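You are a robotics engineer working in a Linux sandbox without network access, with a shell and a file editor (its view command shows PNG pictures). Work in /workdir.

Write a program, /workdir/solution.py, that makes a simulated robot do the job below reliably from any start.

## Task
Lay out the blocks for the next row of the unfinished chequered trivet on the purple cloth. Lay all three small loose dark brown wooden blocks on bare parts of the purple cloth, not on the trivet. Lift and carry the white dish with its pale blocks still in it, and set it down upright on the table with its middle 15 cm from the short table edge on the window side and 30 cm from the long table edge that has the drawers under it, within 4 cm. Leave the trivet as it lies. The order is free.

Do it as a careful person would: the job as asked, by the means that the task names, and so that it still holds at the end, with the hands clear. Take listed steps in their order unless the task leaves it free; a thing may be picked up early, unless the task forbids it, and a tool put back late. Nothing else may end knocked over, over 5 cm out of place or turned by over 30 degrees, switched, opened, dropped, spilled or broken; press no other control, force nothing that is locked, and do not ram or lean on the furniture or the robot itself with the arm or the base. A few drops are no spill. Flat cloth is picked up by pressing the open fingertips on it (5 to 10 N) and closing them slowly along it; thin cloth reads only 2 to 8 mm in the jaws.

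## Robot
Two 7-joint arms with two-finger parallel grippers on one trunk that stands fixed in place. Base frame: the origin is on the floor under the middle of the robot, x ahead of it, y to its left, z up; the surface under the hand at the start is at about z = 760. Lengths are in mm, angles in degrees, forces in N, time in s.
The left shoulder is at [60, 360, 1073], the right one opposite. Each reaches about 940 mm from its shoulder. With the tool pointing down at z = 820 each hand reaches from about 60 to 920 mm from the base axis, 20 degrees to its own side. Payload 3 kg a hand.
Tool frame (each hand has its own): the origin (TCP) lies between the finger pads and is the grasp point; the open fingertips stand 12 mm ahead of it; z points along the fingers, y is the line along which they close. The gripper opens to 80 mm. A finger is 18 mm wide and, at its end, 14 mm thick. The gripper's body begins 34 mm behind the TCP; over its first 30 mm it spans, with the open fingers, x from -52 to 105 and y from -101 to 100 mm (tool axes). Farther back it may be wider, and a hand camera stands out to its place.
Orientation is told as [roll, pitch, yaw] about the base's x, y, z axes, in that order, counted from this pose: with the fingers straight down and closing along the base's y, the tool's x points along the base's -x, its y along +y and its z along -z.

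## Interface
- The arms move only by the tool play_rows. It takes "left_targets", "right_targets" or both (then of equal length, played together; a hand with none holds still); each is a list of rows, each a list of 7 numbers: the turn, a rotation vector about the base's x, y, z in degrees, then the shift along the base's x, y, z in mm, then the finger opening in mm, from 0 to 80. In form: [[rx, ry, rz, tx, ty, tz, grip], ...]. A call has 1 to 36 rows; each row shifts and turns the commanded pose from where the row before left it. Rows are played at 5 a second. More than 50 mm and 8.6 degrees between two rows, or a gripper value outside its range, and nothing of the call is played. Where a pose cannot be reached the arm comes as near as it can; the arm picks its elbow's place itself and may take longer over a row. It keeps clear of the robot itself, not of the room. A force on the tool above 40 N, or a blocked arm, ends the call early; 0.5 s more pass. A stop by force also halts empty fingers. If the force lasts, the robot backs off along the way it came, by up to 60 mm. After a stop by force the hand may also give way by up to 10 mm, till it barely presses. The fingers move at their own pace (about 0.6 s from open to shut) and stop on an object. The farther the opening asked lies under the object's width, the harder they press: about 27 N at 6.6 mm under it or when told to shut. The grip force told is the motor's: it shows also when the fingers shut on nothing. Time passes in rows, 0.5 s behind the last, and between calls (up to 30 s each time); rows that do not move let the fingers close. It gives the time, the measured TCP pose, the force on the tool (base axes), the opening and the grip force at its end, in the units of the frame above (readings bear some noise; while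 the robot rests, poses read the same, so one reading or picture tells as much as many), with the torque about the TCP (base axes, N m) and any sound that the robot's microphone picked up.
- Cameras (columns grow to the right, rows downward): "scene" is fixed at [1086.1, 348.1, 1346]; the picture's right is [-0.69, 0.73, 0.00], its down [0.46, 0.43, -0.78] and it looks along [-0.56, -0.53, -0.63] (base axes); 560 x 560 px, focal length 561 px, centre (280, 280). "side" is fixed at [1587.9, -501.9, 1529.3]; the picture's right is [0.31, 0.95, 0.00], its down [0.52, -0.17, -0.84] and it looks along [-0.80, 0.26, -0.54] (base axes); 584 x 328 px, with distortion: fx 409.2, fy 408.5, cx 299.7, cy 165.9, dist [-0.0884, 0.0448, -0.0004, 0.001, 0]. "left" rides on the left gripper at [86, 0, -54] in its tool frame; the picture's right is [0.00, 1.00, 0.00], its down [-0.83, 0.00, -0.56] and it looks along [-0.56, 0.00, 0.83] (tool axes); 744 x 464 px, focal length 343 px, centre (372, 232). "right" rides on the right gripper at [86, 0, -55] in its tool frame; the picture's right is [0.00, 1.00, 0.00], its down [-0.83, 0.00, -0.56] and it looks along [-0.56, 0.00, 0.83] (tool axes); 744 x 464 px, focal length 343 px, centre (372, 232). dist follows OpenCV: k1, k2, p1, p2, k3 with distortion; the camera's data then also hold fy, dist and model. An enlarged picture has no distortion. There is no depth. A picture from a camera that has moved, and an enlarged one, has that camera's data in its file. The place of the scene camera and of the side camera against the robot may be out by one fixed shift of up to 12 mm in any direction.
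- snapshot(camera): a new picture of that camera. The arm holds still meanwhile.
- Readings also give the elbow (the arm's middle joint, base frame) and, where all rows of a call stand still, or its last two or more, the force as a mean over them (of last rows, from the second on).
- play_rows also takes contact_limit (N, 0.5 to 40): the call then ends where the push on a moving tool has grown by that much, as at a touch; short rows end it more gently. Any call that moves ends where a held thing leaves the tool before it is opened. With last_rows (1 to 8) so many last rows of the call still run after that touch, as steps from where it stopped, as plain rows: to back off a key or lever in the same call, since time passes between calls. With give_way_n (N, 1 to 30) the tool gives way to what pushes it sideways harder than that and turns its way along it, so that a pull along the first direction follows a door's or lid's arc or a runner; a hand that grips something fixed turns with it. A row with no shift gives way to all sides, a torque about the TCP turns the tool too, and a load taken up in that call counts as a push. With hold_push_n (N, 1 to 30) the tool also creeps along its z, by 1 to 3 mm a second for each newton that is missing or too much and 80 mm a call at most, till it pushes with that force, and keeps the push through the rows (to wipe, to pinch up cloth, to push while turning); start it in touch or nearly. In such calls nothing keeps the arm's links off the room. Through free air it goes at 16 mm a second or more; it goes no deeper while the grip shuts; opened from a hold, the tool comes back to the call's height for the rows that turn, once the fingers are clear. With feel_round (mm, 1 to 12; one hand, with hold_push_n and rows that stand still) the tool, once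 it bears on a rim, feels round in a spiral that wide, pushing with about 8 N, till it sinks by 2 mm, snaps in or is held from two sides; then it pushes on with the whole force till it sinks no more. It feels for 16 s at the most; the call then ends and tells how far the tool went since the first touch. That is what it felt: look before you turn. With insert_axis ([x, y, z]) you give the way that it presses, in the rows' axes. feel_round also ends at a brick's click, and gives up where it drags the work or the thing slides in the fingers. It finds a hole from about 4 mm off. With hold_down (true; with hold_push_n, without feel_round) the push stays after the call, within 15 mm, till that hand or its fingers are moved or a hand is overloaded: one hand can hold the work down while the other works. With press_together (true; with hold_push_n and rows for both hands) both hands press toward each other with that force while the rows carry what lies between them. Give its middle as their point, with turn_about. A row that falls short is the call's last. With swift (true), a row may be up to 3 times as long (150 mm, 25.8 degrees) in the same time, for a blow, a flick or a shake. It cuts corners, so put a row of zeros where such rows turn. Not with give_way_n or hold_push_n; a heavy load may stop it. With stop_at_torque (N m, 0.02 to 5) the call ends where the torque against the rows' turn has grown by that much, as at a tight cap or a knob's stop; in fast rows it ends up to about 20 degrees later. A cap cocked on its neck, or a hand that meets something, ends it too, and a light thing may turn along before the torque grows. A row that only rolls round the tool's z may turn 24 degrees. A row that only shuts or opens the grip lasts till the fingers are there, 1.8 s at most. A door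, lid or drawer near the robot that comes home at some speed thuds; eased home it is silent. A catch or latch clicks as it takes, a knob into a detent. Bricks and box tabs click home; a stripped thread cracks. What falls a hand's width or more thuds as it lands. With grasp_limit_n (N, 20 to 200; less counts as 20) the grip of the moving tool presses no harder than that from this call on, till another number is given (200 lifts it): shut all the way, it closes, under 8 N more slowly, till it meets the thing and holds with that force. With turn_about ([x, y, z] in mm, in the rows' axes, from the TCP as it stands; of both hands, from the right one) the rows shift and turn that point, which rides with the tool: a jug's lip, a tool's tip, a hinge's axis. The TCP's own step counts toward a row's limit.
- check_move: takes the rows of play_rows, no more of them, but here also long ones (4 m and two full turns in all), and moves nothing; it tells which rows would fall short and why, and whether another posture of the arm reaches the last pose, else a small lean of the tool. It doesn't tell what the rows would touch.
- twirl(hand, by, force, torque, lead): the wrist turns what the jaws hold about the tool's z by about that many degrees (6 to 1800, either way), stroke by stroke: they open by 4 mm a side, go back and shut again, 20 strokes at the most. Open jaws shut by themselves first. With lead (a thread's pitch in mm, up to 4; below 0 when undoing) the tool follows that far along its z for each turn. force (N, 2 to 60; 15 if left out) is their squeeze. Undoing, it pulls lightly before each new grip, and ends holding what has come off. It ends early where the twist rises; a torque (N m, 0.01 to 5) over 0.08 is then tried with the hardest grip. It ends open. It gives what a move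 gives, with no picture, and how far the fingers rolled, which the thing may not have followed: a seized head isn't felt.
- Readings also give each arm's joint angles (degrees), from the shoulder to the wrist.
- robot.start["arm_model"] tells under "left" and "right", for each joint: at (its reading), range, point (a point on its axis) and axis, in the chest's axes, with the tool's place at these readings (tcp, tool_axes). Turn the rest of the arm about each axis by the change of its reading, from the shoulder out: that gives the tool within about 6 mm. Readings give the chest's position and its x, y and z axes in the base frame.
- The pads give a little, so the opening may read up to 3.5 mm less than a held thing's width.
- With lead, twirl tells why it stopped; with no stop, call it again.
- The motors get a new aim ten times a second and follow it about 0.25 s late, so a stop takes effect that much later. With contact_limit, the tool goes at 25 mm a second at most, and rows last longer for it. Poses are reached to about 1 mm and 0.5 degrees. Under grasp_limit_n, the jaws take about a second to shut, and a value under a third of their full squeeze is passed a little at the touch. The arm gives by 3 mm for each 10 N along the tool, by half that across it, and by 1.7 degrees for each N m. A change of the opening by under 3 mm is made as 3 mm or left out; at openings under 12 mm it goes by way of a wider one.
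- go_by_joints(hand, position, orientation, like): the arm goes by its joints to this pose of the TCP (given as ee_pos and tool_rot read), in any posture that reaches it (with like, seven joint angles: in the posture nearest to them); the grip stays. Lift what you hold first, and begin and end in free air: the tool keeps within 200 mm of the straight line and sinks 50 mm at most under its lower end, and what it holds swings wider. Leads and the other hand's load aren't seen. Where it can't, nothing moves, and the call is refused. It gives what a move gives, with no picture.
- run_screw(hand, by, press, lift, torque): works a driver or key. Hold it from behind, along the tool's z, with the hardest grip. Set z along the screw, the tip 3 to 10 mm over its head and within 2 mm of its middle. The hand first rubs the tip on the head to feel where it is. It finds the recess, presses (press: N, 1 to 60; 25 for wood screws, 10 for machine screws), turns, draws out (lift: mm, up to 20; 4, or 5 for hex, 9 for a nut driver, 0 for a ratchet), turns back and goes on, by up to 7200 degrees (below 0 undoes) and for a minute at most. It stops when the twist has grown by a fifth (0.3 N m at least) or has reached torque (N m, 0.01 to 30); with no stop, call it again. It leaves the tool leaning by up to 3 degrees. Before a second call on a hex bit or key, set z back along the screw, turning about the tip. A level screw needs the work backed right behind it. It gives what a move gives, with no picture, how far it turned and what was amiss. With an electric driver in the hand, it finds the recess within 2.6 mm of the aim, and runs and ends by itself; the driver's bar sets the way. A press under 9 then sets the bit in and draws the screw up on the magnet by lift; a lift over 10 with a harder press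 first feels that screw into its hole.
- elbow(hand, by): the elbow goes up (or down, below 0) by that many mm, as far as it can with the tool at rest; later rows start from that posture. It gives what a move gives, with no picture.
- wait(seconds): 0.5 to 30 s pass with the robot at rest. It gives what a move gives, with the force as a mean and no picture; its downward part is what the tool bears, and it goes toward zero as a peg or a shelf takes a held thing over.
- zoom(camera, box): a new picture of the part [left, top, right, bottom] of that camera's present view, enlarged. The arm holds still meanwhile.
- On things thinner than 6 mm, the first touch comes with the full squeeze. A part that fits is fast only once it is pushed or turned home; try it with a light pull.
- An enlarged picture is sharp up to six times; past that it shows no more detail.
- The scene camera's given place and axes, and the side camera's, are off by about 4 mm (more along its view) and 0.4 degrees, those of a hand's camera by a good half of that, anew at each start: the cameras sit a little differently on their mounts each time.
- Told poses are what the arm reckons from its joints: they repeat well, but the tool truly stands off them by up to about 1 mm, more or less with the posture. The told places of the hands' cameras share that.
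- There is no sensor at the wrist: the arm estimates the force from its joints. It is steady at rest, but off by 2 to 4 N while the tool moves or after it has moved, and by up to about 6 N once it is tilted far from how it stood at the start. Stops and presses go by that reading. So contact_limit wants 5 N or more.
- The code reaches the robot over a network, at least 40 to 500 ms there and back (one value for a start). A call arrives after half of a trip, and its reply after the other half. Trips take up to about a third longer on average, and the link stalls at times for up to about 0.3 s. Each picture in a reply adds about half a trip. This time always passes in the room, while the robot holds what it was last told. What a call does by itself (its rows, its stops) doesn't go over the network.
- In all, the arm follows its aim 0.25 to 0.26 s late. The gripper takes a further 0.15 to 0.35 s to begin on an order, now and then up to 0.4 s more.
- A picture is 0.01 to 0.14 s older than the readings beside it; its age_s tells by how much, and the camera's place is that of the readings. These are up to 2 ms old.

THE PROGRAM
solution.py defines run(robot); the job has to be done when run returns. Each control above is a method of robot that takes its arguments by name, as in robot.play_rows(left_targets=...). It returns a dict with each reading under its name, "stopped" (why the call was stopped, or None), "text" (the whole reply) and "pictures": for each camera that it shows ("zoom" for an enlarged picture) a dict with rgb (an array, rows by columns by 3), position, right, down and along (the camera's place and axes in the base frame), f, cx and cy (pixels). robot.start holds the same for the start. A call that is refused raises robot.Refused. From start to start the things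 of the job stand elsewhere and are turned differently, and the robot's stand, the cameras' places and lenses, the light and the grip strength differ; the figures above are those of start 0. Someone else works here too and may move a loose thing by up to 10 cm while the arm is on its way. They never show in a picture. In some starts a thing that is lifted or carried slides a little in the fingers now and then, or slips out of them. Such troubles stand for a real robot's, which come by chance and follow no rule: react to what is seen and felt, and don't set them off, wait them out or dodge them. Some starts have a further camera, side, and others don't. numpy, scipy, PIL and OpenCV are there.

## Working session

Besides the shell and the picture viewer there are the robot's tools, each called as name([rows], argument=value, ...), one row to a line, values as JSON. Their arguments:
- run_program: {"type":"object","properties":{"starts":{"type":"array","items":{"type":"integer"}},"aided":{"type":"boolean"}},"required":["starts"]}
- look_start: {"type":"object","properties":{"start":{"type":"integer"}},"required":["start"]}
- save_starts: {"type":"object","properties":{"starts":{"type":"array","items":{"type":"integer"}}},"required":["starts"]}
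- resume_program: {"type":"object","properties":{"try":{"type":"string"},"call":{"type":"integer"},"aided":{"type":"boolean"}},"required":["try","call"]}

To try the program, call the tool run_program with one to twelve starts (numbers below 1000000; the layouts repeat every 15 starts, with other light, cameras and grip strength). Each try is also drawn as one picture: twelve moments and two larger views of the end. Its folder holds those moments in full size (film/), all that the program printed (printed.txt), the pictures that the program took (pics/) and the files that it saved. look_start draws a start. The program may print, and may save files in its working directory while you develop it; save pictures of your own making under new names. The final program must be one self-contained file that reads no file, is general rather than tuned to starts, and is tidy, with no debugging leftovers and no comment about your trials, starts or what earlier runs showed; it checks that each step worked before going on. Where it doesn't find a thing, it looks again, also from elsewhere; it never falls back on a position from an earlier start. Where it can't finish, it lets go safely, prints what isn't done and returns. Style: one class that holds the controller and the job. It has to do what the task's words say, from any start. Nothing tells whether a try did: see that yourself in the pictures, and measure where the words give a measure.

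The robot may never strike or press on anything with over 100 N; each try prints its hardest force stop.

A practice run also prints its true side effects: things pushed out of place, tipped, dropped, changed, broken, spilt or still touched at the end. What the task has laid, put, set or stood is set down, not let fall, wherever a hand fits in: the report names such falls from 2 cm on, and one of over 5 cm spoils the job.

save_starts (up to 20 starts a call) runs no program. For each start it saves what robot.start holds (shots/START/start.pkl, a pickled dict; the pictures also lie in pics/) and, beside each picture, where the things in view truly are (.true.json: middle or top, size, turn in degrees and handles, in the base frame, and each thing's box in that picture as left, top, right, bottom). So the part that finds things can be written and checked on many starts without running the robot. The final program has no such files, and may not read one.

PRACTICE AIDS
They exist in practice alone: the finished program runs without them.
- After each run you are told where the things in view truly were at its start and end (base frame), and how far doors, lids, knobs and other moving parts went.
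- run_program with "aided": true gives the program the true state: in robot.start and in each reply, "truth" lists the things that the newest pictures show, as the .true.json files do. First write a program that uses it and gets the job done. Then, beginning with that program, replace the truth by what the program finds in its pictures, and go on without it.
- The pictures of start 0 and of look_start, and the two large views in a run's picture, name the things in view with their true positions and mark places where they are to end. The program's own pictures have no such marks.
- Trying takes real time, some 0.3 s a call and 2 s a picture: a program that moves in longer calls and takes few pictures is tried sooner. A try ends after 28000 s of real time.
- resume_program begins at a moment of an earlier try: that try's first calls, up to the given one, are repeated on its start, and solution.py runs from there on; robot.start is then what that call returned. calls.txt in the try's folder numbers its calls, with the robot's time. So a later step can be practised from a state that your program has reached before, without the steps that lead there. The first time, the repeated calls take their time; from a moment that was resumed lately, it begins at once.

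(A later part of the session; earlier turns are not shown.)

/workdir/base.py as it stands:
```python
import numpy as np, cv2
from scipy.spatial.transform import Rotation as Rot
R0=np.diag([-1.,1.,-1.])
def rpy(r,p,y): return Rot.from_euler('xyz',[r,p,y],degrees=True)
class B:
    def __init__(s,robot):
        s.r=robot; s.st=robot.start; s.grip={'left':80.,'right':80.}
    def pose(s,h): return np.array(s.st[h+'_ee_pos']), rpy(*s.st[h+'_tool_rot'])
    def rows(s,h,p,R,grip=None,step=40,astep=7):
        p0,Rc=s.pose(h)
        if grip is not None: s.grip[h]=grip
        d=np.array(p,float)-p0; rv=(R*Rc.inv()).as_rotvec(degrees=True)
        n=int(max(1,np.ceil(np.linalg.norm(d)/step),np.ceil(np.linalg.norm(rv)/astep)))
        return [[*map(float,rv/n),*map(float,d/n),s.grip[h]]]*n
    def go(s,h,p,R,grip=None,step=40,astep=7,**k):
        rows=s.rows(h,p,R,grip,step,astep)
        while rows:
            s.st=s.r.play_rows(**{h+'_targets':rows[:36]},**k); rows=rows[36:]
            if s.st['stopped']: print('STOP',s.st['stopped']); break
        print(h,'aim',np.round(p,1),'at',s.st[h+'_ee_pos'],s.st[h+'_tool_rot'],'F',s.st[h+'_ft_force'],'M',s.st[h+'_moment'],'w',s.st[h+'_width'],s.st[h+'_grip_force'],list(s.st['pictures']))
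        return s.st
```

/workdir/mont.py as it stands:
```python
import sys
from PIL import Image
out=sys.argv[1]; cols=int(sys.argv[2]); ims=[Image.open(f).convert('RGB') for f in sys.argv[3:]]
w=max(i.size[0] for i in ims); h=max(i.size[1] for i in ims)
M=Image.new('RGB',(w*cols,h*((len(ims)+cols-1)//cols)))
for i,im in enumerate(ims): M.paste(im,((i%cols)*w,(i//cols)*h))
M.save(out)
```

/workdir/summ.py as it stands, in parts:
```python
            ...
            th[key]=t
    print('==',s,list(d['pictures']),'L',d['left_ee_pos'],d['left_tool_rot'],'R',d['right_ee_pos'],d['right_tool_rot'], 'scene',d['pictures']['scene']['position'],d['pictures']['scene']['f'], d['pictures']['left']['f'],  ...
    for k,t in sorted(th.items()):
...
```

View /workdir/v/a.png

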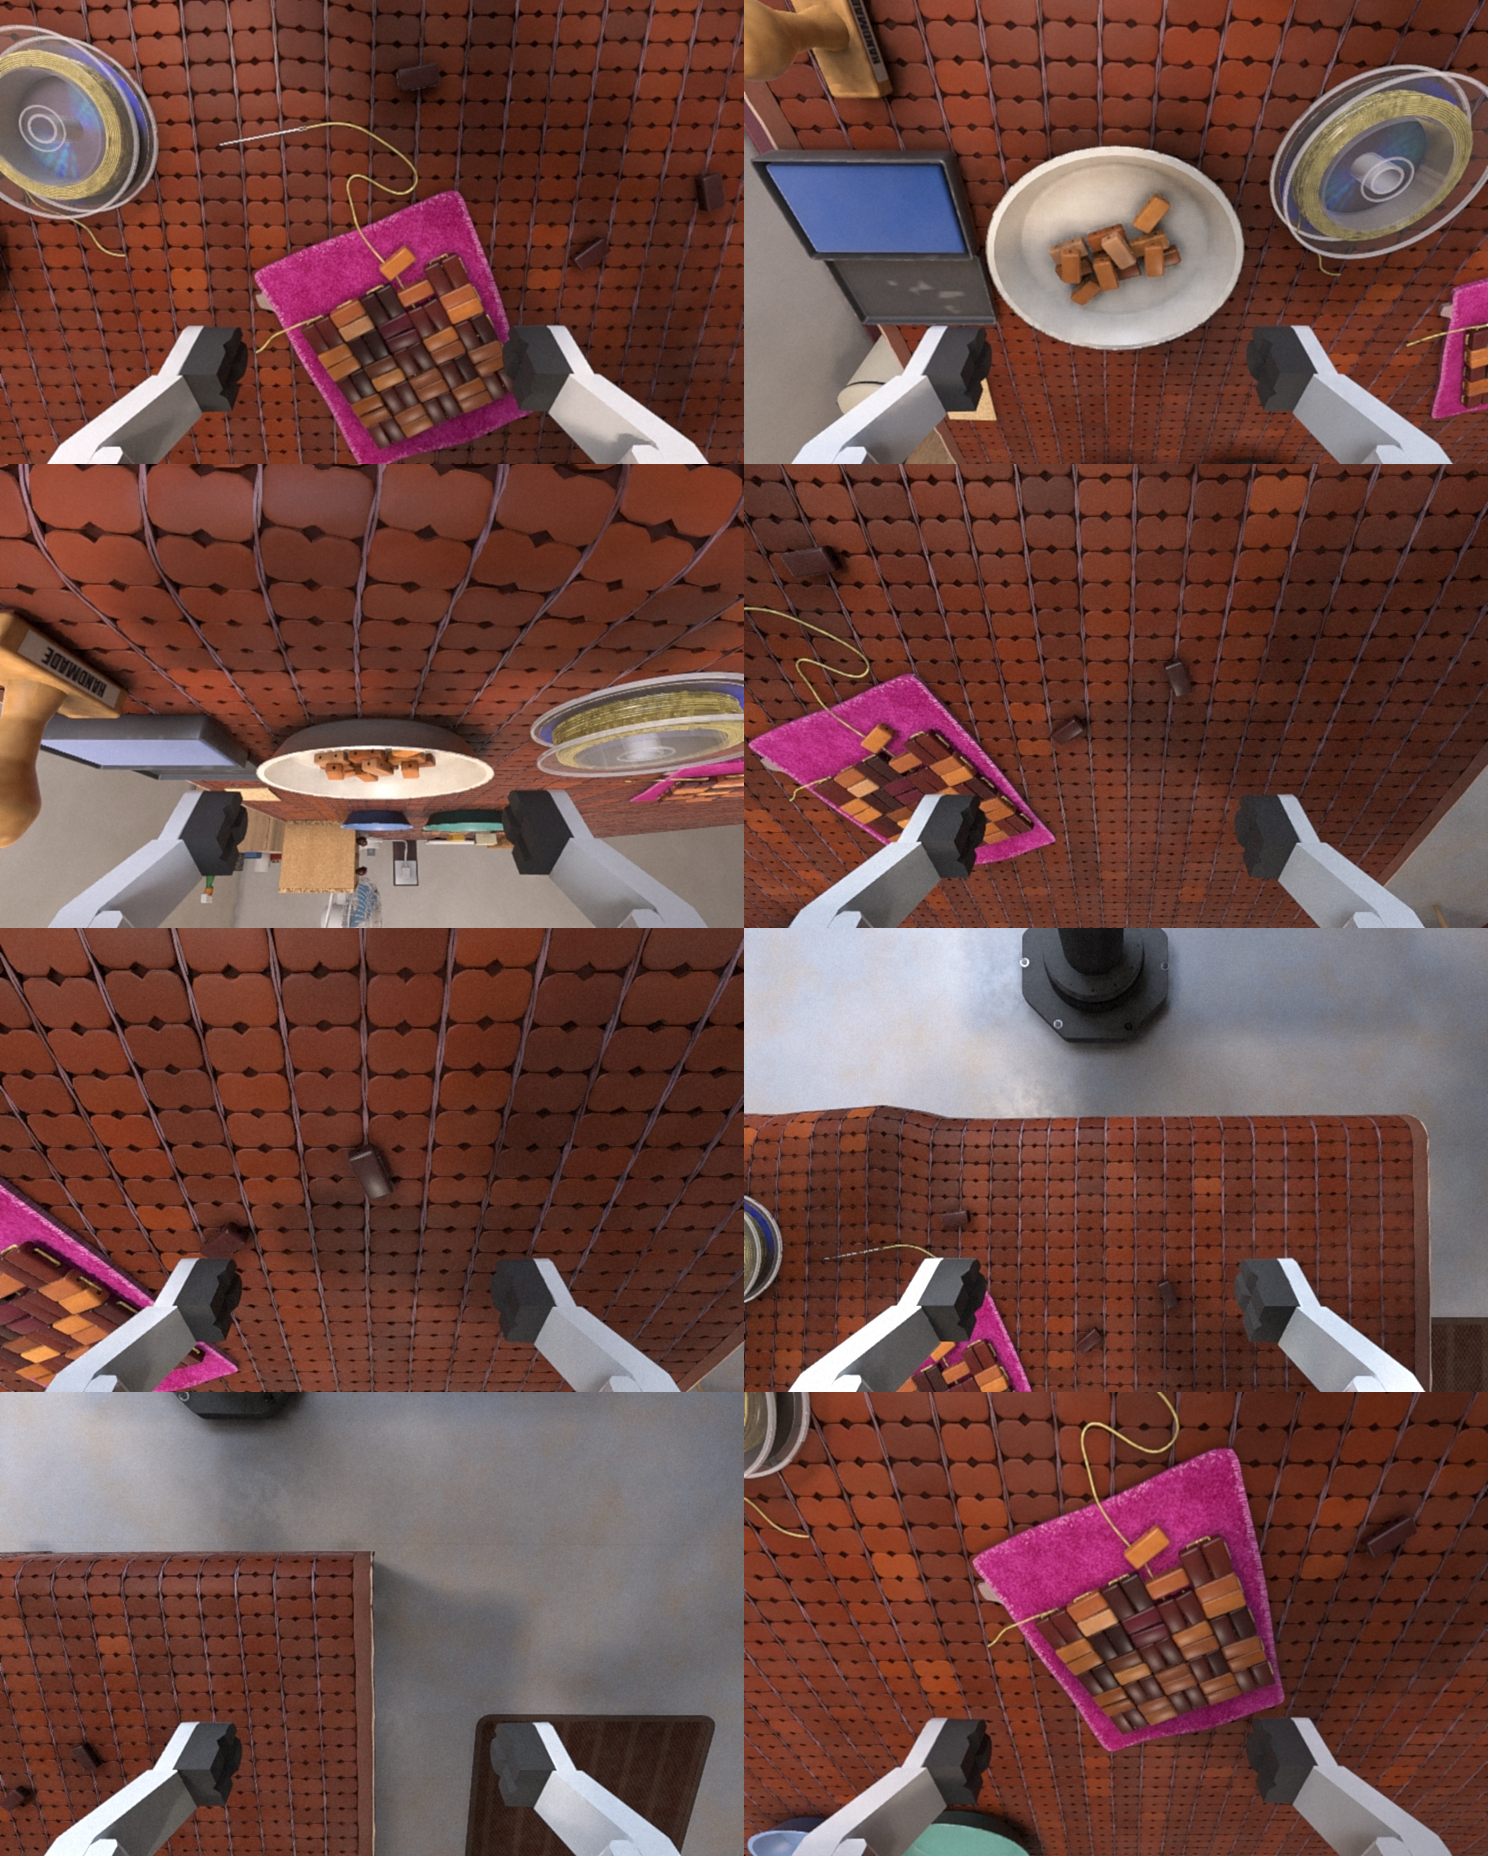

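```bash
cd /workdir; cat > vis.py <<'E'
import json, numpy as np, cv2
def load(p):
    c=json.load(open(p+'.json'))
    for k in ('position','right','down','along'): c[k]=np.array(c[k])
    c['rgb']=cv2.imread(p+'.png')[:,:,::-1].copy()
    return c
def proj(c,P):
    d=np.asarray(P,float)-c['position']; z=d@c['along']
    x=d@c['right']/z; y=d@c['down']/z
    if 'dist' in c:
        k1,k2,p1,p2,k3=c['dist']; r2=x*x+y*y; k=1+k1*r2+k2*r2*r2+k3*r2**3
        x,y=x*k+2*p1*x*y+p2*(r2+2*x*x), y*k+p1*(r2+2*y*y)+2*p2*x*y
    return np.stack([c['cx']+c['f']*x,c['cy']+c.get('fy',c['f'])*y],-1)
def back(c,uv,z):
    uv=np.asarray(uv,float)
    d=c['along']+((uv[...,:1]-c['cx'])/c['f'])*c['right']+((uv[...,1:]-c['cy'])/c['f'])*c['down']
    return c['position']+d*((z-c['position'][2])/d[...,2:])
def ortho(c,x0,x1,y0,y1,z,res):
    X,Y=np.meshgrid(np.arange(x0,x1,res),np.arange(y0,y1,res),indexing='ij')
    uv=(proj(c,np.stack([X,Y,np.full_like(X,z,dtype=float)],-1))-.5).astype(np.float32)
    return cv2.remap(c['rgb'],uv[...,0],uv[...,1],cv2.INTER_LINEAR)
def grid(im,x0,y0,res,step=50):
    im=im.copy()
    for x in np.arange(np.ceil(x0/step)*step,x0+im.shape[0]*res,step):
        r=int((x-x0)/res); cv2.line(im,(0,r),(im.shape[1],r),(0,255,255),1); cv2.putText(im,str(int(x)),(2,r-2),0,.4,(255,255,0))
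    for y in np.arange(np.ceil(y0/step)*step,y0+im.shape[1]*res,step):
        r=int((y-y0)/res); cv2.line(im,(r,0),(r,im.shape[0]),(0,255,255),1); cv2.putText(im,str(int(y)),(r+2,12),0,.4,(255,255,0))
    return im
def save(p,im): cv2.imwrite(p,np.ascontiguousarray(im[:,:,::-1]) if im.ndim==3 else im)
E
python3 -c "
from vis import *
P='runs/003_start0/pics/'
a=grid(ortho(load(P+'002_right'),680,1000,-240,60,762,.4),680,-240,.4)
b=grid(ortho(load(P+'009_right'),600,920,-600,-300,785,.4),600,-600,.4)
save('v/a.png',np.hstack([a,b]))
c=load(P+'019_left'); print(back(c,[[372,188],[686,300],[688,400]],760))
c=load(P+'022_left'); print(back(c,[[200,160],[374,200],[375,400]],760))
c=load(P+'011_right'); 
print(back(c,[[257,310],[494,310],[375,285]],785), back(c,[[375,256]],760))
"
```

```text
[[557.73967057  61.83395326 760.        ]
 [666.48163357 366.98552066 760.        ]
 [763.80843237 369.18562487 760.        ]]
[[549.04105862 236.35604118 760.        ]
 [579.91003873 371.34576315 760.        ]
 [767.15301849 372.97218692 760.        ]]
[[ 711.37287733 -544.43771178  785.        ]
 [ 708.54527076 -397.40458757  785.        ]
 [ 657.50659349 -470.75448889  785.        ]] [[ 682.44672152 -470.73192131  760.        ]]
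```

View /workdir/v/a.png

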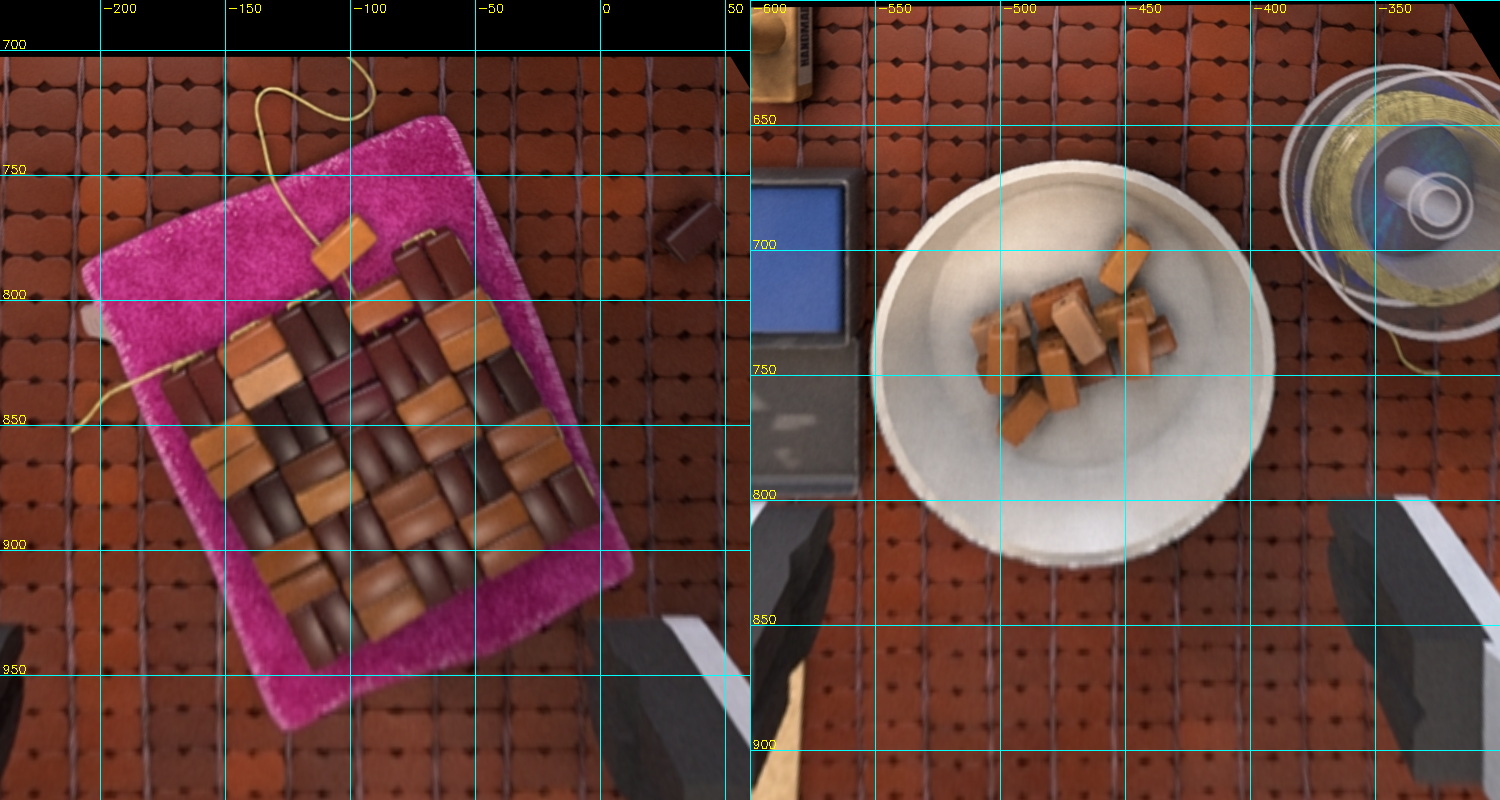

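```bash
cd /workdir; cat base.py > solution.py; cat >> solution.py <<'E'
def proj(c,P):
    d=np.asarray(P,float)-c['position']; z=d@c['along']
    return np.array([c['cx']+c['f']*(d@c['right'])/z,c['cy']+c['f']*(d@c['down'])/z])
def tilt(az,t,yaw):
    a=np.radians(az)
    return Rot.from_rotvec(np.radians(t)*np.array([np.sin(a),-np.cos(a),0]))*rpy(0,0,yaw)
def wrist(h,p,R):
    S=np.array([60,360 if h=='left' else -360,1073.])
    z=R.apply([0,0,-1]); v=np.array(p)-207*z-S
    a=v@z; return np.hypot(a,np.linalg.norm(v-a*z)-88)
def run(robot):
    b=B(robot)
    sc=robot.start['pictures']['scene']
    def zoom(P,half):
        u=proj(sc,P); return robot.zoom(camera='scene',box=[int(u[0]-half),int(u[1]-half),int(u[0]+half),int(u[1]+half)])
    b.go('right',[600,-400,1000],rpy(0,0,0))
    # side view of the hand
    az=np.degrees(np.arctan2(sc['position'][1]-100,sc['position'][0]-700))
    b.go('left',[700,100,900],tilt(az,-35,az-90))
    zoom([700,100,940],90); zoom([700,100,900],46)
    b.go('left',[700,100,900],tilt(az,-35,az-0))
    zoom([700,100,940],110); zoom([700,100,900],46)
    b.go('left',[700,200,900],rpy(0,0,-90))
    b.go('left',[750,200,900],tilt(-19,30,-190))
    for t in (0,10,20,30,40,50):
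      for r in range(770,910,10):
        a=np.radians(-19); p=[60+r*np.cos(a),360+r*np.sin(a),774]; R=tilt(-19,t,-199)
        p0,Rc=b.pose('left')
        rep=robot.check_move(left_targets=[[*map(float,(R*Rc.inv()).as_rotvec(degrees=True)),*map(float,np.array(p)-p0),80]])
        if 'every row' not in rep['text']:
            print(t,r,round(wrist('left',p,R),1),rep['text']); break
    for t,r in ((40,860),(40,880),(40,890),(40,900),(45,900),(50,900),(35,900)):
        a=np.radians(-19); p=[60+r*np.cos(a),360+r*np.sin(a),820]; R=tilt(-19,t,-199)
        b.go('left',p,R); print(round(wrist('left',p,R),1),round(wrist('left',*b.pose('left')),1),b.st['left_joint angles'])
    robot.snapshot(camera='left');robot.snapshot(camera='scene')
    b.go('right',[560,-470,830],rpy(0,-30,0))
    b.go('right',[560,-470,820],rpy(0,-42,0))
    r=robot.snapshot(camera='right')
    u=proj(r['pictures']['right'],[750,-470,775])
    robot.zoom(camera='right',box=[int(u[0]-130),int(u[1]-70),int(u[0]+130),int(u[1]+70)])
E
```

```text
(no output)
```

run_program(starts=[0])

```text
start 0: the program ran to its end; ended at 29 s after 87 calls; force stops 0; side effects: none; picture: runs/004_start0/film.png
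truly, at the start (base frame, mm): dark wooden block middle [728.0, 114.0, 764.0], turned -158.0 degrees; microfibre cloth middle [850.0, -95.0, 761.0], its own corners [[910.0, 15.0, 762.0], [727.0, -61.0, 762.0], [789.0, -207.0, 762.0], [974.0, -126.0, 762.0]], 100% lying open; dark wooden block middle [773.0, 38.0, 764.0], turned -49.0 degrees; dark wooden block middle [655.0, -91.0, 764.0], turned -81.0 degrees; white dish middle [750.0, -470.0, 772.0], turned 180.0 degrees; bamboo mat top [1300.0, -261.0, 760.0], turned 180.0 degrees; line spool middle [686.0, -319.0, 771.0], turned 180.0 degrees; threading needle middle [690.0, -193.0, 761.0], turned -80.0 degrees; spool line middle [745.0, -333.0, 764.0]; working line middle [732.0, -118.0, 762.0]; pale wooden block middle [716.0, -447.0, 768.0], turned -33.0 degrees; pale wooden block middle [747.0, -444.0, 776.0], turned 7.0 degrees; pale wooden block middle [740.0, -447.0, 768.0], turned -69.0 degrees; pale wooden block middle [753.0, -438.0, 768.0], turned -68.0 degrees; pale wooden block middle [740.0, -468.0, 776.0], turned 32.0 degrees; pale wooden block middle [736.0, -476.0, 768.0], turned -69.0 degrees
truly, at the end (base frame, mm): dark wooden block middle [728.0, 114.0, 764.0], turned -158.0 degrees; microfibre cloth middle [850.0, -95.0, 761.0], its own corners [[910.0, 15.0, 762.0], [727.0, -61.0, 762.0], [789.0, -207.0, 762.0], [974.0, -126.0, 762.0]], 100% lying open; dark wooden block middle [773.0, 38.0, 764.0], turned -49.0 degrees; dark wooden block middle [655.0, -91.0, 764.0], turned -81.0 degrees; white dish middle [750.0, -470.0, 772.0], turned 180.0 degrees; block pair middle [878.0, -18.0, 767.0], turned to 0.1 degrees (shut 0.0, open 16.0); block pair middle [890.0, -41.0, 766.0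], turned to 0.1 degrees (shut 0.0, open 16.0); block pair middle [855.0, -30.0, 767.0], turned to 0.0 degrees (shut 0.0, open 16.0); block pair middle [867.0, -53.0, 766.0], turned to 0.0 degrees (shut 0.0, open 16.0); block pair middle [902.0, -64.0, 766.0], turned to 0.1 degrees (shut 0.0, open 16.0); block pair middle [832.0, -43.0, 767.0], turned to -1.5 degrees (shut 0.0, open 16.0); rubber stamp middle [615.0, -600.0, 797.0], turned 180.0 degrees; block pair middle [879.0, -76.0, 766.0], turned to 0.0 degrees (shut 0.0, open 16.0); block pair middle [845.0, -65.0, 766.0], turned to -0.8 degrees (shut 0.0, open 16.0); block pair middle [914.0, -86.0, 766.0], turned to 0.1 degrees (shut 0.0, open 16.0); block pair middle [810.0, -55.0, 767.0], turned to -0.1 degrees (shut 0.0, open 16.0)
truly, parts that move: block pair turns from 0 (shut) to 16 (open) degrees: -0.1 at the start, -0.1 to -0.1 on the way, -0.1 at the end; block pair turns from 0 (shut) to 16 (open) degrees: -0.1 at the start, -0.1 to -0.1 on the way, -0.1 at the end; block pair turns from 0 (shut) to 16 (open) degrees: -1.5 at the start, -1.5 to -1.5 on the way, -1.5 at the end; block pair turns from 0 (shut) to 16 (open) degrees: 0 at the start, 0 to 0 on the way, 0 at the end; block pair turns from 0 (shut) to 16 (open) degrees: 0.1 at the start, 0.1 to 0.1 on the way, 0.1 at the end; block pair turns from 0 (shut) to 16 (open) degrees: -0.1 at the start, -0.1 to -0.1 on the way, -0.1 at the end; block pair turns from 0 (shut) to 16 (open) degrees: -0.8 at the start, -0.8 to -0.8 on the way, -0.8 at the end; block pair turns from 0 (shut) to 16 (open) degrees: 0.1 at the start, 0.1 to 0.1 on the way, 0.1 at the end
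etched; short by 7.0 mm and 1.0 degrees; no clear posture reaches the last pose from here; it does with the tool turned by [-10.0, -28.0, 0.0] degrees about the base axes)
10 840 725.8 left hand would fall short: row 1 (row 1: the arm is stretched; short by 6.0 mm and 1.0 degrees; no clear posture reaches the last pose from here)
20 870 729.0 left hand would fall short: row 1 (row 1: the arm is stretched; short by 10.0 mm and 1.0 degrees; no clear posture reaches the last pose from here)
30 890 728.9 left hand would fall short: row 1 (row 1: the arm is stretched; short by 11.0 mm and 0.0 degrees; no clear posture reaches the last pose from here)
40 900 726.7 left hand would fall short: row 1 (row 1: the arm is stretched; short by 9.0 mm and 1.0 degrees; no clear posture reaches the last pose from here)
50 900 723.5 left hand would fall short: row 1 (row 1: the arm is stretched; short by 6.0 mm and 1.0 degrees; no clear posture reaches the last pose from here)
left aim [873.1  80.  820. ] at [873.8, 80.0, 819.8] [0.1, 40.0, 161.0] F [1.2, 1.8, 0.6] M [0.06, 0.21, 0.15] w 80.0 0.1 []
676.6 677.2 [5.8, 69.1, 17.1, 63.1, -42.2, 11.5, -153.9]
left aim [892.1  73.5 820. ] at [891.7, 73.5, 819.9] [0.2, 40.1, 161.1] F [0.6, 1.7, 0.3] M [0.12, 0.13, 0.11] w 80.0 0.1 []
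696.1 695.7 [6.4, 74.6, 20.2, 53.5, -40.2, 16.0, -158.8]
left aim [901.5  70.2 820. ] at [902.2, 70.4, 820.5] [0.2, 40.1, 161.1] F [-0.5, 1.6, 0.1] M [-0.14, 0.08, 0.16] w 80.0 0.0 []
705.9 706.3 [7.3, 78.7, 22.2, 46.1, -38.5, 19.3, -162.5]
left aim [911.  67. 820.] at [910.3, 66.6, 819.7] [-0.7, 39.9, 160.5] F [-0.8, 2.0, 0.0] M [0.03, 0.07, 0.2] w 80.0 0.1 []
715.6 715.3 [9.5, 83.9, 23.5, 36.2, -36.6, 23.7, -166.6]
left aim [911.  67. 820.] at [911.2, 67.6, 820.6] [0.1, 45.1, 161.1] F [-0.3, 1.6, -0.8] M [0.14, -0.11, 0.19] w 80.0 0.0 []
711.7 711.5 [8.7, 83.0, 21.2, 40.1, -38.9, 15.3, -162.2]
left aim [911.  67. 820.] at [911.3, 66.0, 820.4] [-0.1, 50.0, 161.0] F [0.2, 2.4, -0.7] M [0.04, -0.09, 0.03] w 80.0 0.1 []
710.0 710.5 [9.5, 83.6, 17.4, 40.6, -41.1, 8.5, -157.2]
left aim [911.  67. 820.] at [908.4, 69.3, 819.6] [0.4, 35.0, 161.3] F [-0.2, 1.2, -0.4] M [0.21, -0.1, 0.11] w 80.0 0.0 []
721.7 718.7 [12.0, 87.9, 24.8, 26.0, -30.8, 33.8, -172.8]
right aim [ 560 -470  830] at [560.2, -470.4, 830.5] [-0.2, -30.2, -0.1] F [-0.1, 1.1, 0.2] M [0.11, 0.11, -0.26] w 80.0 0.0 []
right aim [ 560 -470  820] at [560.1, -469.5, 823.5] [0.1, -37.2, 0.1] F [0.2, 0.8, 0.1] M [0.22, 0.06, -0.27] w 80.0 0.0 []
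```

```bash
cd /workdir; head -12 runs/004_start0/printed.txt | cut -c1-300; cd runs/004_start0/pics; ls *.png; python3 ../../../mont.py /workdir/v/a.png 3 $(ls *zoom.png) $(ls 0[1-9]*_scene.png)
```

```text
right aim [ 600 -400 1000] at [600.1, -399.6, 999.5] [0.1, 0.1, 0.1] F [-0.5, 1.4, -0.5] M [-0.08, -0.06, -0.18] w 80.0 0.2 []
left aim [700 100 900] at [699.3, 100.3, 900.9] [-35.0, 0.0, -57.3] F [-0.7, -2.5, -0.2] M [0.1, -0.23, -0.02] w 80.0 0.0 []
left aim [700 100 900] at [700.4, 99.2, 898.5] [0.1, 35.2, 32.8] F [-1.7, -0.1, 1.4] M [-0.04, -0.54, -0.07] w 80.0 0.1 []
left aim [700 200 900] at [700.7, 200.9, 901.1] [0.0, -0.2, -90.1] F [-0.6, -1.1, -0.3] M [0.24, -0.34, 0.03] w 80.0 0.0 []
left aim [750 200 900] at [749.8, 199.2, 899.0] [5.0, 29.6, 171.3] F [-1.4, 0.2, -0.4] M [0.07, -0.25, 0.28] w 80.0 0.1 []
0 810 727.8 left hand would fall short: row 1 (row 1: the arm is stretched; short by 7.0 mm and 1.0 degrees; no clear posture reaches the last pose from here; it does with the tool turned by [-10.0, -28.0, 0.0] degrees about the base axes)
10 840 725.8 left hand would fall short: row 1 (row 1: the arm is stretched; short by 6.0 mm and 1.0 degrees; no clear posture reaches the last pose from here)
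20 870 729.0 left hand would fall short: row 1 (row 1: the arm is stretched; short by 10.0 mm and 1.0 degrees; no clear posture reaches the last pose from here)
30 890 728.9 left hand would fall short: row 1 (row 1: the arm is stretched; short by 11.0 mm and 0.0 degrees; no clear posture reaches the last pose from here)
40 900 726.7 left hand would fall short: row 1 (row 1: the arm is stretched; short by 9.0 mm and 1.0 degrees; no clear posture reaches the last pose from here)
50 900 723.5 left hand would fall short: row 1 (row 1: the arm is stretched; short by 6.0 mm and 1.0 degrees; no clear posture reaches the last pose from here)
left aim [873.1  80.  820. ] at [873.8, 80.0, 819.8] [0.1, 40.0, 161.0] F [1.2, 1.8, 0.6] M [0.06, 0.21, 0.15] w 80.0 0.1 []
000_left.png
000_right.png
000_scene.png
000_side.png
003_zoom.png
004_zoom.png
007_zoom.png
008_zoom.png
086_left.png
087_scene.png
090_right.png
091_zoom.png
```

View /workdir/v/a.png

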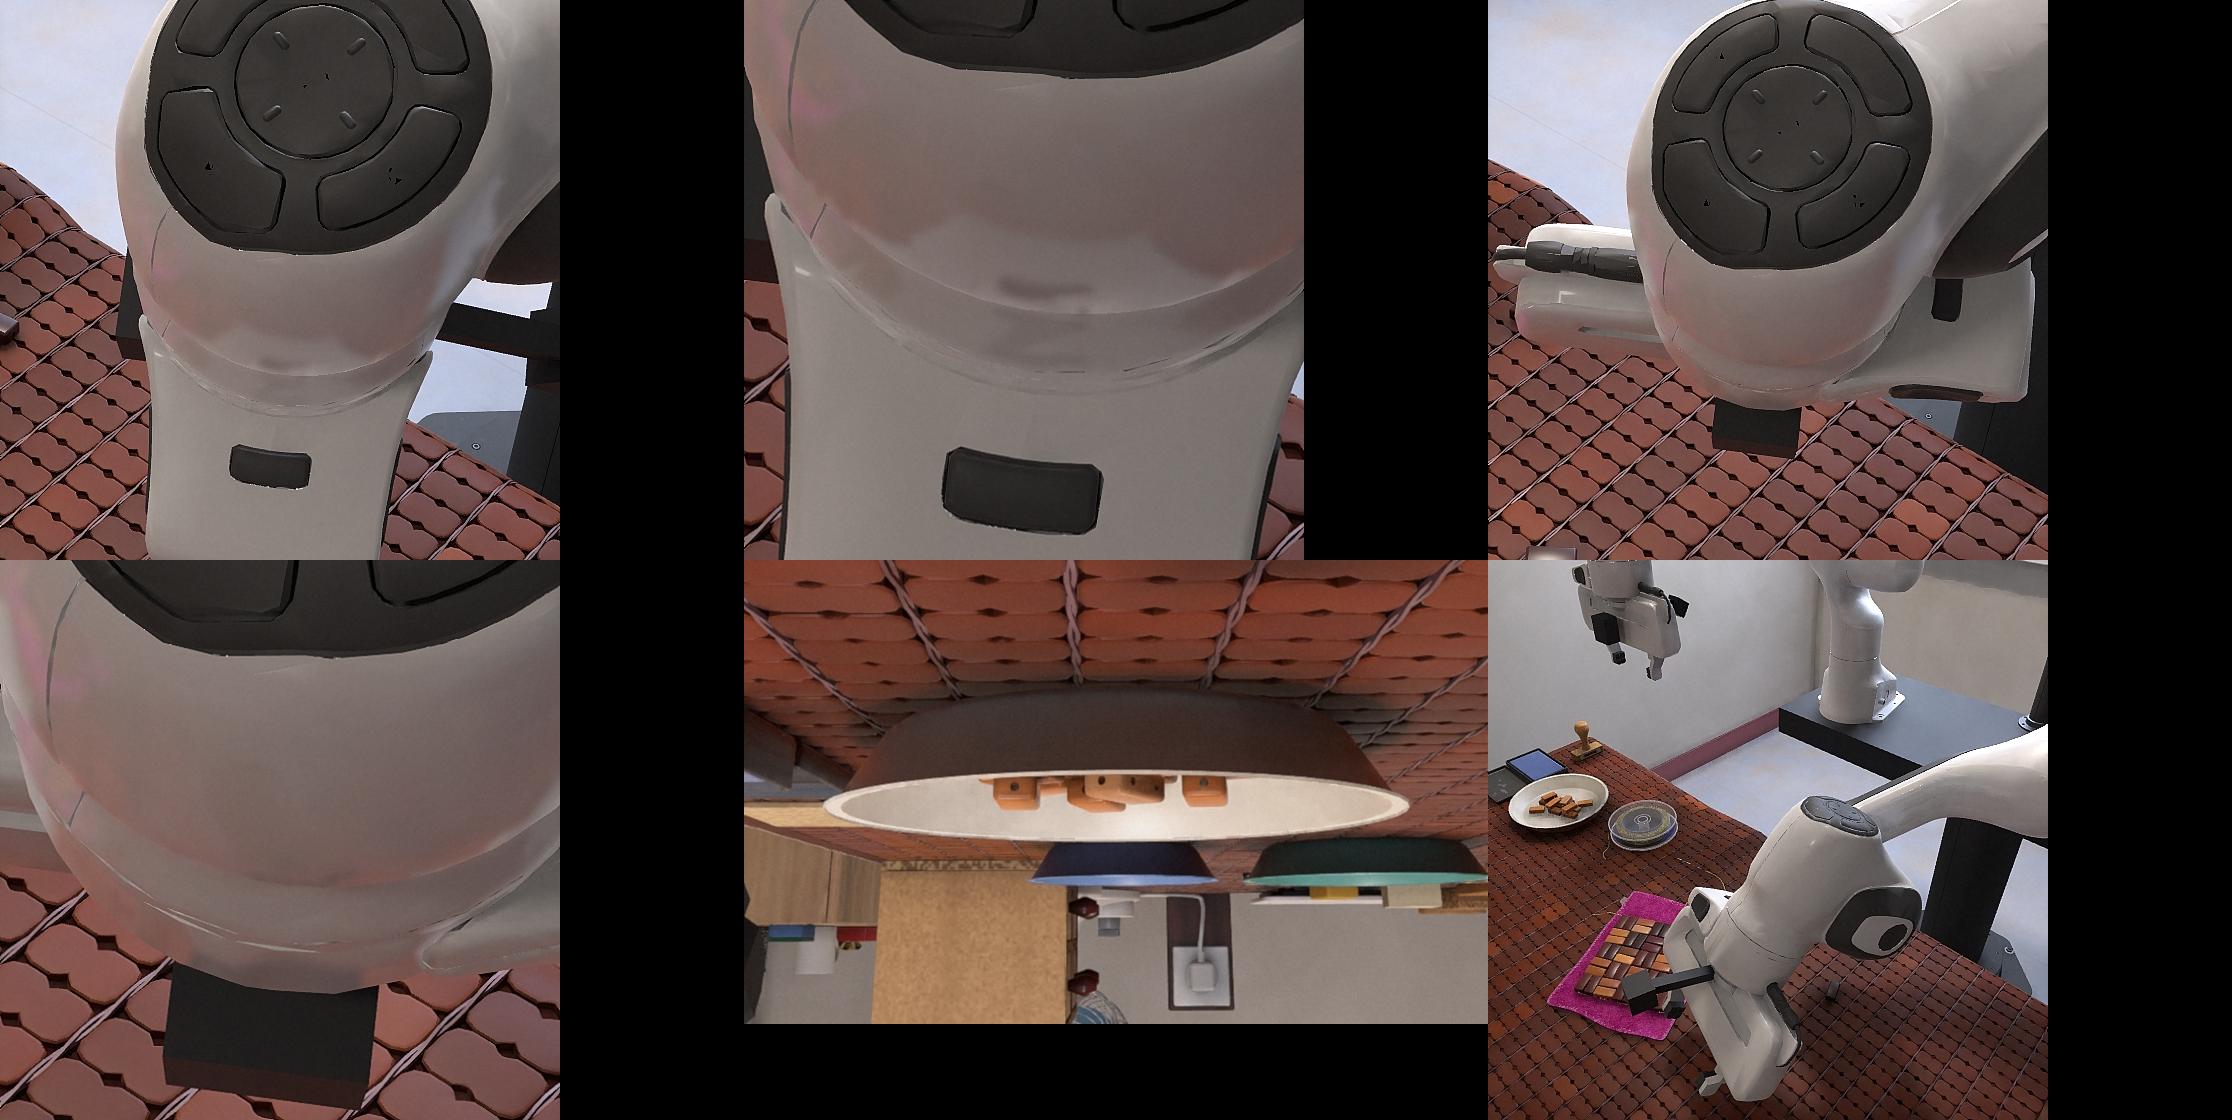

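```bash
cd /workdir; cat >> base.py <<'E'
def proj(c,P):
    d=np.asarray(P,float)-c['position']; z=d@c['along']
    return np.array([c['cx']+c['f']*(d@c['right'])/z,c['cy']+c['f']*(d@c['down'])/z])
def tilt(az,t,yaw):
    a=np.radians(az)
    return Rot.from_rotvec(np.radians(t)*np.array([np.sin(a),-np.cos(a),0]))*rpy(0,0,yaw)
def wrist(h,p,R):
    S=np.array([60,360 if h=='left' else -360,1073.])
    z=R.apply([0,0,-1]); v=np.array(p)-207*z-S
    a=v@z; return np.hypot(a,np.linalg.norm(v-a*z)-88)
def show(r,name):
    print('   ',[(t['centre'],t.get('yaw'),t.get('tilt'),t.get('foot_top_z')) for t in r['truth'] if t['name']==name])
E
cat base.py > solution.py; cat >> solution.py <<'E'
def run(robot):
    b=B(robot)
    sc=robot.start['pictures']['scene']
    def zoom(P,half):
        u=proj(sc,P); return robot.zoom(camera='scene',box=[int(u[0]-half),int(u[1]-half),int(u[0]+half),int(u[1]+half)])
    az=np.degrees(np.arctan2(sc['position'][1]-100,sc['position'][0]-700))
    b.go('left',[700,100,900],tilt(az,44,az-90))
    zoom([700,100,930],90)
    b.go('left',[700,100,900],tilt(az,44,az-0),grip=20)
    zoom([700,100,930],110); zoom([700,100,900],46)
    b.go('left',[600,300,1000],rpy(0,0,0),grip=80)
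    # block
    R=rpy(0,0,-81+180)
    b.go('right',[655,-91,830],R,grip=32)
    robot.snapshot(camera='right')
    b.go('right',[655,-91,790],R)
    robot.snapshot(camera='right')
    b.go('right',[655,-91,766],R,step=3,contact_limit=6)
    print(b.st['text'][:300])
    p,_=b.pose('right')
    b.go('right',p+[0,0,2],R)
    b.go('right',p+[0,0,2],R,grip=0)
    b.st=robot.wait(seconds=.5); print(b.st['right_width'],b.st['right_grip_force'])
    b.go('right',p+[0,0,30],R)
    show(robot.snapshot(camera='right'),'dark wooden block')
    R=rpy(0,0,23)
    b.go('right',[800,-180,802],R)
    show(robot.snapshot(camera='right'),'dark wooden block')
    b.go('right',[800,-180,770],R,step=3,contact_limit=6)
    show(robot.snapshot(camera='right'),'dark wooden block')
    p,_=b.pose('right')
    b.go('right',p+[0,0,1],R)
    b.go('right',p+[0,0,1],R,grip=21)
    b.go('right',p+[0,0,60],R)
    show(robot.snapshot(camera='right'),'dark wooden block')
    # dish
    R=tilt(0,20,90)
    z=R.apply([0,0,-1]); g=np.array([750-79,-470,782])
    b.go('right',g+[0,0,100],R,grip=26)
    b.go('right',g-40*z,R)
    robot.snapshot(camera='right')
    b.go('right',g,R,step=3,contact_limit=6)
    robot.snapshot(camera='right'); zoom([700,-470,780],60)
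    p,_=b.pose('right')
    b.go('right',p,R,grip=0)
    b.st=robot.wait(seconds=.5); print(b.st['right_width'],b.st['right_grip_force'],b.st['right_ft_force'])
    show(robot.snapshot(camera='right'),'white dish')
    b.go('right',p+[0,0,35],R,step=5)
    show(robot.snapshot(camera='right'),'white dish'); zoom([700,-470,800],60)
    b.st=robot.wait(seconds=2); print(b.st['right_width'],b.st['right_grip_force'],b.st['right_ft_force'],b.st['right_moment'])
    show(robot.snapshot(camera='right'),'white dish')
    b.go('right',p+[0,0,-5],R,step=3,contact_limit=6)
    p,_=b.pose('right')
    b.go('right',p,R,grip=26)
    b.go('right',p-50*z,R)
    show(robot.snapshot(camera='right'),'white dish')
E
```

```text
(no output)
```

run_program(starts=[0], aided=true)

```text
start 0: the program ran to its end; ended at 48 s after 42 calls; force stops 0; side effects: none; picture: runs/005_start0/film.png
truly, at the start (base frame, mm): dark wooden block middle [728.0, 114.0, 764.0], turned -158.0 degrees; microfibre cloth middle [850.0, -95.0, 761.0], its own corners [[910.0, 15.0, 762.0], [727.0, -61.0, 762.0], [789.0, -207.0, 762.0], [974.0, -126.0, 762.0]], 100% lying open; dark wooden block middle [773.0, 38.0, 764.0], turned -49.0 degrees; dark wooden block middle [655.0, -91.0, 764.0], turned -81.0 degrees; white dish middle [750.0, -470.0, 772.0], turned 180.0 degrees; bamboo mat top [1300.0, -261.0, 760.0], turned 180.0 degrees; line spool middle [686.0, -319.0, 771.0], turned 180.0 degrees; threading needle middle [690.0, -193.0, 761.0], turned -80.0 degrees; spool line middle [745.0, -333.0, 764.0]; working line middle [732.0, -118.0, 762.0]; pale wooden block middle [716.0, -447.0, 768.0], turned -33.0 degrees; pale wooden block middle [747.0, -444.0, 776.0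], turned 7.0 degrees; pale wooden block middle [740.0, -447.0, 768.0], turned -69.0 degrees; pale wooden block middle [753.0, -438.0, 768.0], turned -68.0 degrees; pale wooden block middle [740.0, -468.0, 776.0], turned 32.0 degrees; pale wooden block middle [736.0, -476.0, 768.0], turned -69.0 degrees
truly, at the end (base frame, mm): dark wooden block middle [728.0, 114.0, 764.0], turned -158.0 degrees; microfibre cloth middle [850.0, -95.0, 761.0], its own corners [[910.0, 15.0, 762.0], [727.0, -61.0, 762.0], [789.0, -206.0, 762.0], [974.0, -126.0, 762.0]], 100% lying open; dark wooden block middle [773.0, 38.0, 764.0], turned -49.0 degrees; dark wooden block middle [802.0, -179.0, 771.0], turned -157.0 degrees; white dish middle [748.0, -471.0, 772.0], turned -180.0 degrees; bamboo mat top [1300.0, -261.0, 760.0], turned 180.0 degrees; pale wooden block middle [714.0, -448.0, 768.0], turned -32.0 degrees; pale wooden block middle [738.0, -469.0, 776.0], turned 33.0 degrees; pale wooden block middle [733.0, -477.0, 768.0], turned -68.0 degrees; pale wooden block middle [738.0, -448.0, 768.0], turned -68.0 degrees; pale wooden block middle [745.0, -445.0, 776.0], turned 8.0 degrees; pale wooden block middle [749.0, -474.0, 768.0], turned -65.0 degrees; pale wooden block middle [744.0, -503.0, 768.0], turned -67.0 degrees; pale wooden block middle [752.0, -501.0, 776.0], turned -2.0 degrees; pale wooden block middle [758.0, -477.0, 776.0], turned 15.0 degrees; pale wooden block middle [750.0, -439.0, 768.0], turned -66.0 degrees
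truly, parts that move: block pair turns from 0 (shut) to 16 (open) degrees: -0.1 at the start, -0.1 to -0.1 on the way, -0.1 at the end; block pair turns from 0 (shut) to 16 (open) degrees: -0.1 at the start, -0.1 to -0.1 on the way, -0.1 at the end; block pair turns from 0 (shut) to 16 (open) degrees: -1.5 at the start, -1.5 to -1.5 on the way, -1.5 at the end; block pair turns from 0 (shut) to 16 (open) degrees: 0 at the start, 0 to 0 on the way, 0 at the end; block pair turns from 0 (shut) to 16 (open) degrees: 0.1 at the start, 0.1 to 0.1 on the way, 0.1 at the end; block pair turns from 0 (shut) to 16 (open) degrees: -0.1 at the start, -0.1 to -0.1 on the way, -0.1 at the end; block pair turns from 0 (shut) to 16 (open) degrees: -0.8 at the start, -0.8 to -0.8 on the way, -0.8 at the end; block pair turns from 0 (shut) to 16 (open) degrees: -0.1 at the start, -0.1 to -0.1 on the way, -0.1 at the end
on the tool changed by as much as was asked; the commanded pose now lies on the row's line, as far along as the tool got
right aim [ 800 -180  770] at [801.2, -179.4, 776.1] [0.2, 0.1, 22.8] F [0.1, 0.2, 0.6] M [0.22, -0.06, -0.13] w 12.2 26.8 []
    [([728.0, 114.0, 764.0], -158.0, 0, [760.0, 768.0]), ([773.0, 38.0, 764.0], -49.0, 0, [760.0, 768.0]), ([801.0, -180.0, 766.0], -157.0, 0, [762.0, 770.0])]
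right aim [ 801.2 -179.4  777.1] at [800.3, -180.2, 776.6] [-0.3, -0.1, 22.8] F [-0.2, -1.0, -0.6] M [0.29, -0.06, 0.03] w 12.2 26.8 []
right aim [ 801.2 -179.4  777.1] at [801.8, -179.2, 776.5] [0.1, 0.1, 22.8] F [-0.4, -0.6, -1.8] M [0.09, -0.01, -0.11] w 21.2 0.0 []
right aim [ 801.2 -179.4  836.1] at [800.4, -179.9, 835.8] [0.3, -0.2, 23.3] F [-0.3, 0.4, -0.7] M [0.06, 0.0, -0.15] w 21.2 0.0 []
    [([728.0, 114.0, 764.0], -158.0, 0, [760.0, 768.0]), ([773.0, 38.0, 764.0], -49.0, 0, [760.0, 768.0]), ([802.0, -179.0, 771.0], -157.0, 22, [762.0, 780.0])]
right aim [ 671 -470  882] at [672.0, -469.1, 882.0] [-20.2, 0.3, 90.1] F [-1.0, 0.7, -1.5] M [0.13, -0.04, -0.21] w 26.1 0.0 []
right aim [ 657.3 -470.   819.6] at [657.8, -470.3, 820.5] [-20.1, -0.1, 89.9] F [-0.4, 0.1, 0.1] M [0.16, 0.03, -0.19] w 26.1 0.0 []
right aim [ 671 -470  782] at [669.4, -470.4, 780.8] [-19.9, -0.1, 89.9] F [-0.3, 0.5, 0.6] M [0.06, 0.0, -0.16] w 26.1 0.0 []
right aim [ 669.4 -470.4  780.8] at [670.3, -469.9, 781.9] [-20.6, -0.1, 89.9] F [0.4, 1.2, 0.4] M [0.18, -0.49, -0.26] w 8.1 26.8 []
8.1 27.1 [0.5, 1.2, 0.4]
    [([748.0, -470.0, 773.0], -180.0, 0, [760.0, 786.0])]
right aim [ 669.4 -470.4  815.8] at [669.3, -470.8, 814.4] [-19.9, 0.3, 89.9] F [0.6, 0.0, 1.2] M [0.19, -0.21, -0.3] w 4.3 26.8 []
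    [([744.0, -471.0, 787.0], -180.0, 14, [755.0, 819.0])]
4.3 26.7 [-0.1, 0.0, 1.9] [0.2, -0.27, -0.3]
    [([744.0, -471.0, 787.0], -180.0, 14, [755.0, 819.0])]
STOP stopped in row 13 (right hand): the force on the tool changed by as much as was asked; the commanded pose now lies on the row's line, as far along as the tool got
right aim [ 669.4 -470.4  775.8] at [669.4, -471.1, 783.4] [-20.6, 0.0, 90.2] F [0.0, -0.4, 2.3] M [0.28, -0.51, -0.25] w 7.5 27.1 []
right aim [ 669.4 -471.1  783.4] at [669.4, -471.2, 782.1] [-18.8, -0.1, 90.2] F [0.0, 0.1, -1.9] M [0.08, -0.05, -0.1] w 25.5 0.0 []
right aim [ 652.3 -471.1  830.4] at [652.1, -470.9, 829.3] [-19.8, -0.3, 89.8] F [-0.5, 0.7, -0.2] M [0.2, 0.07, -0.14] w 25.5 0.0 []
    [([748.0, -471.0, 772.0], -180.0, 0, [760.0, 785.0])]
```

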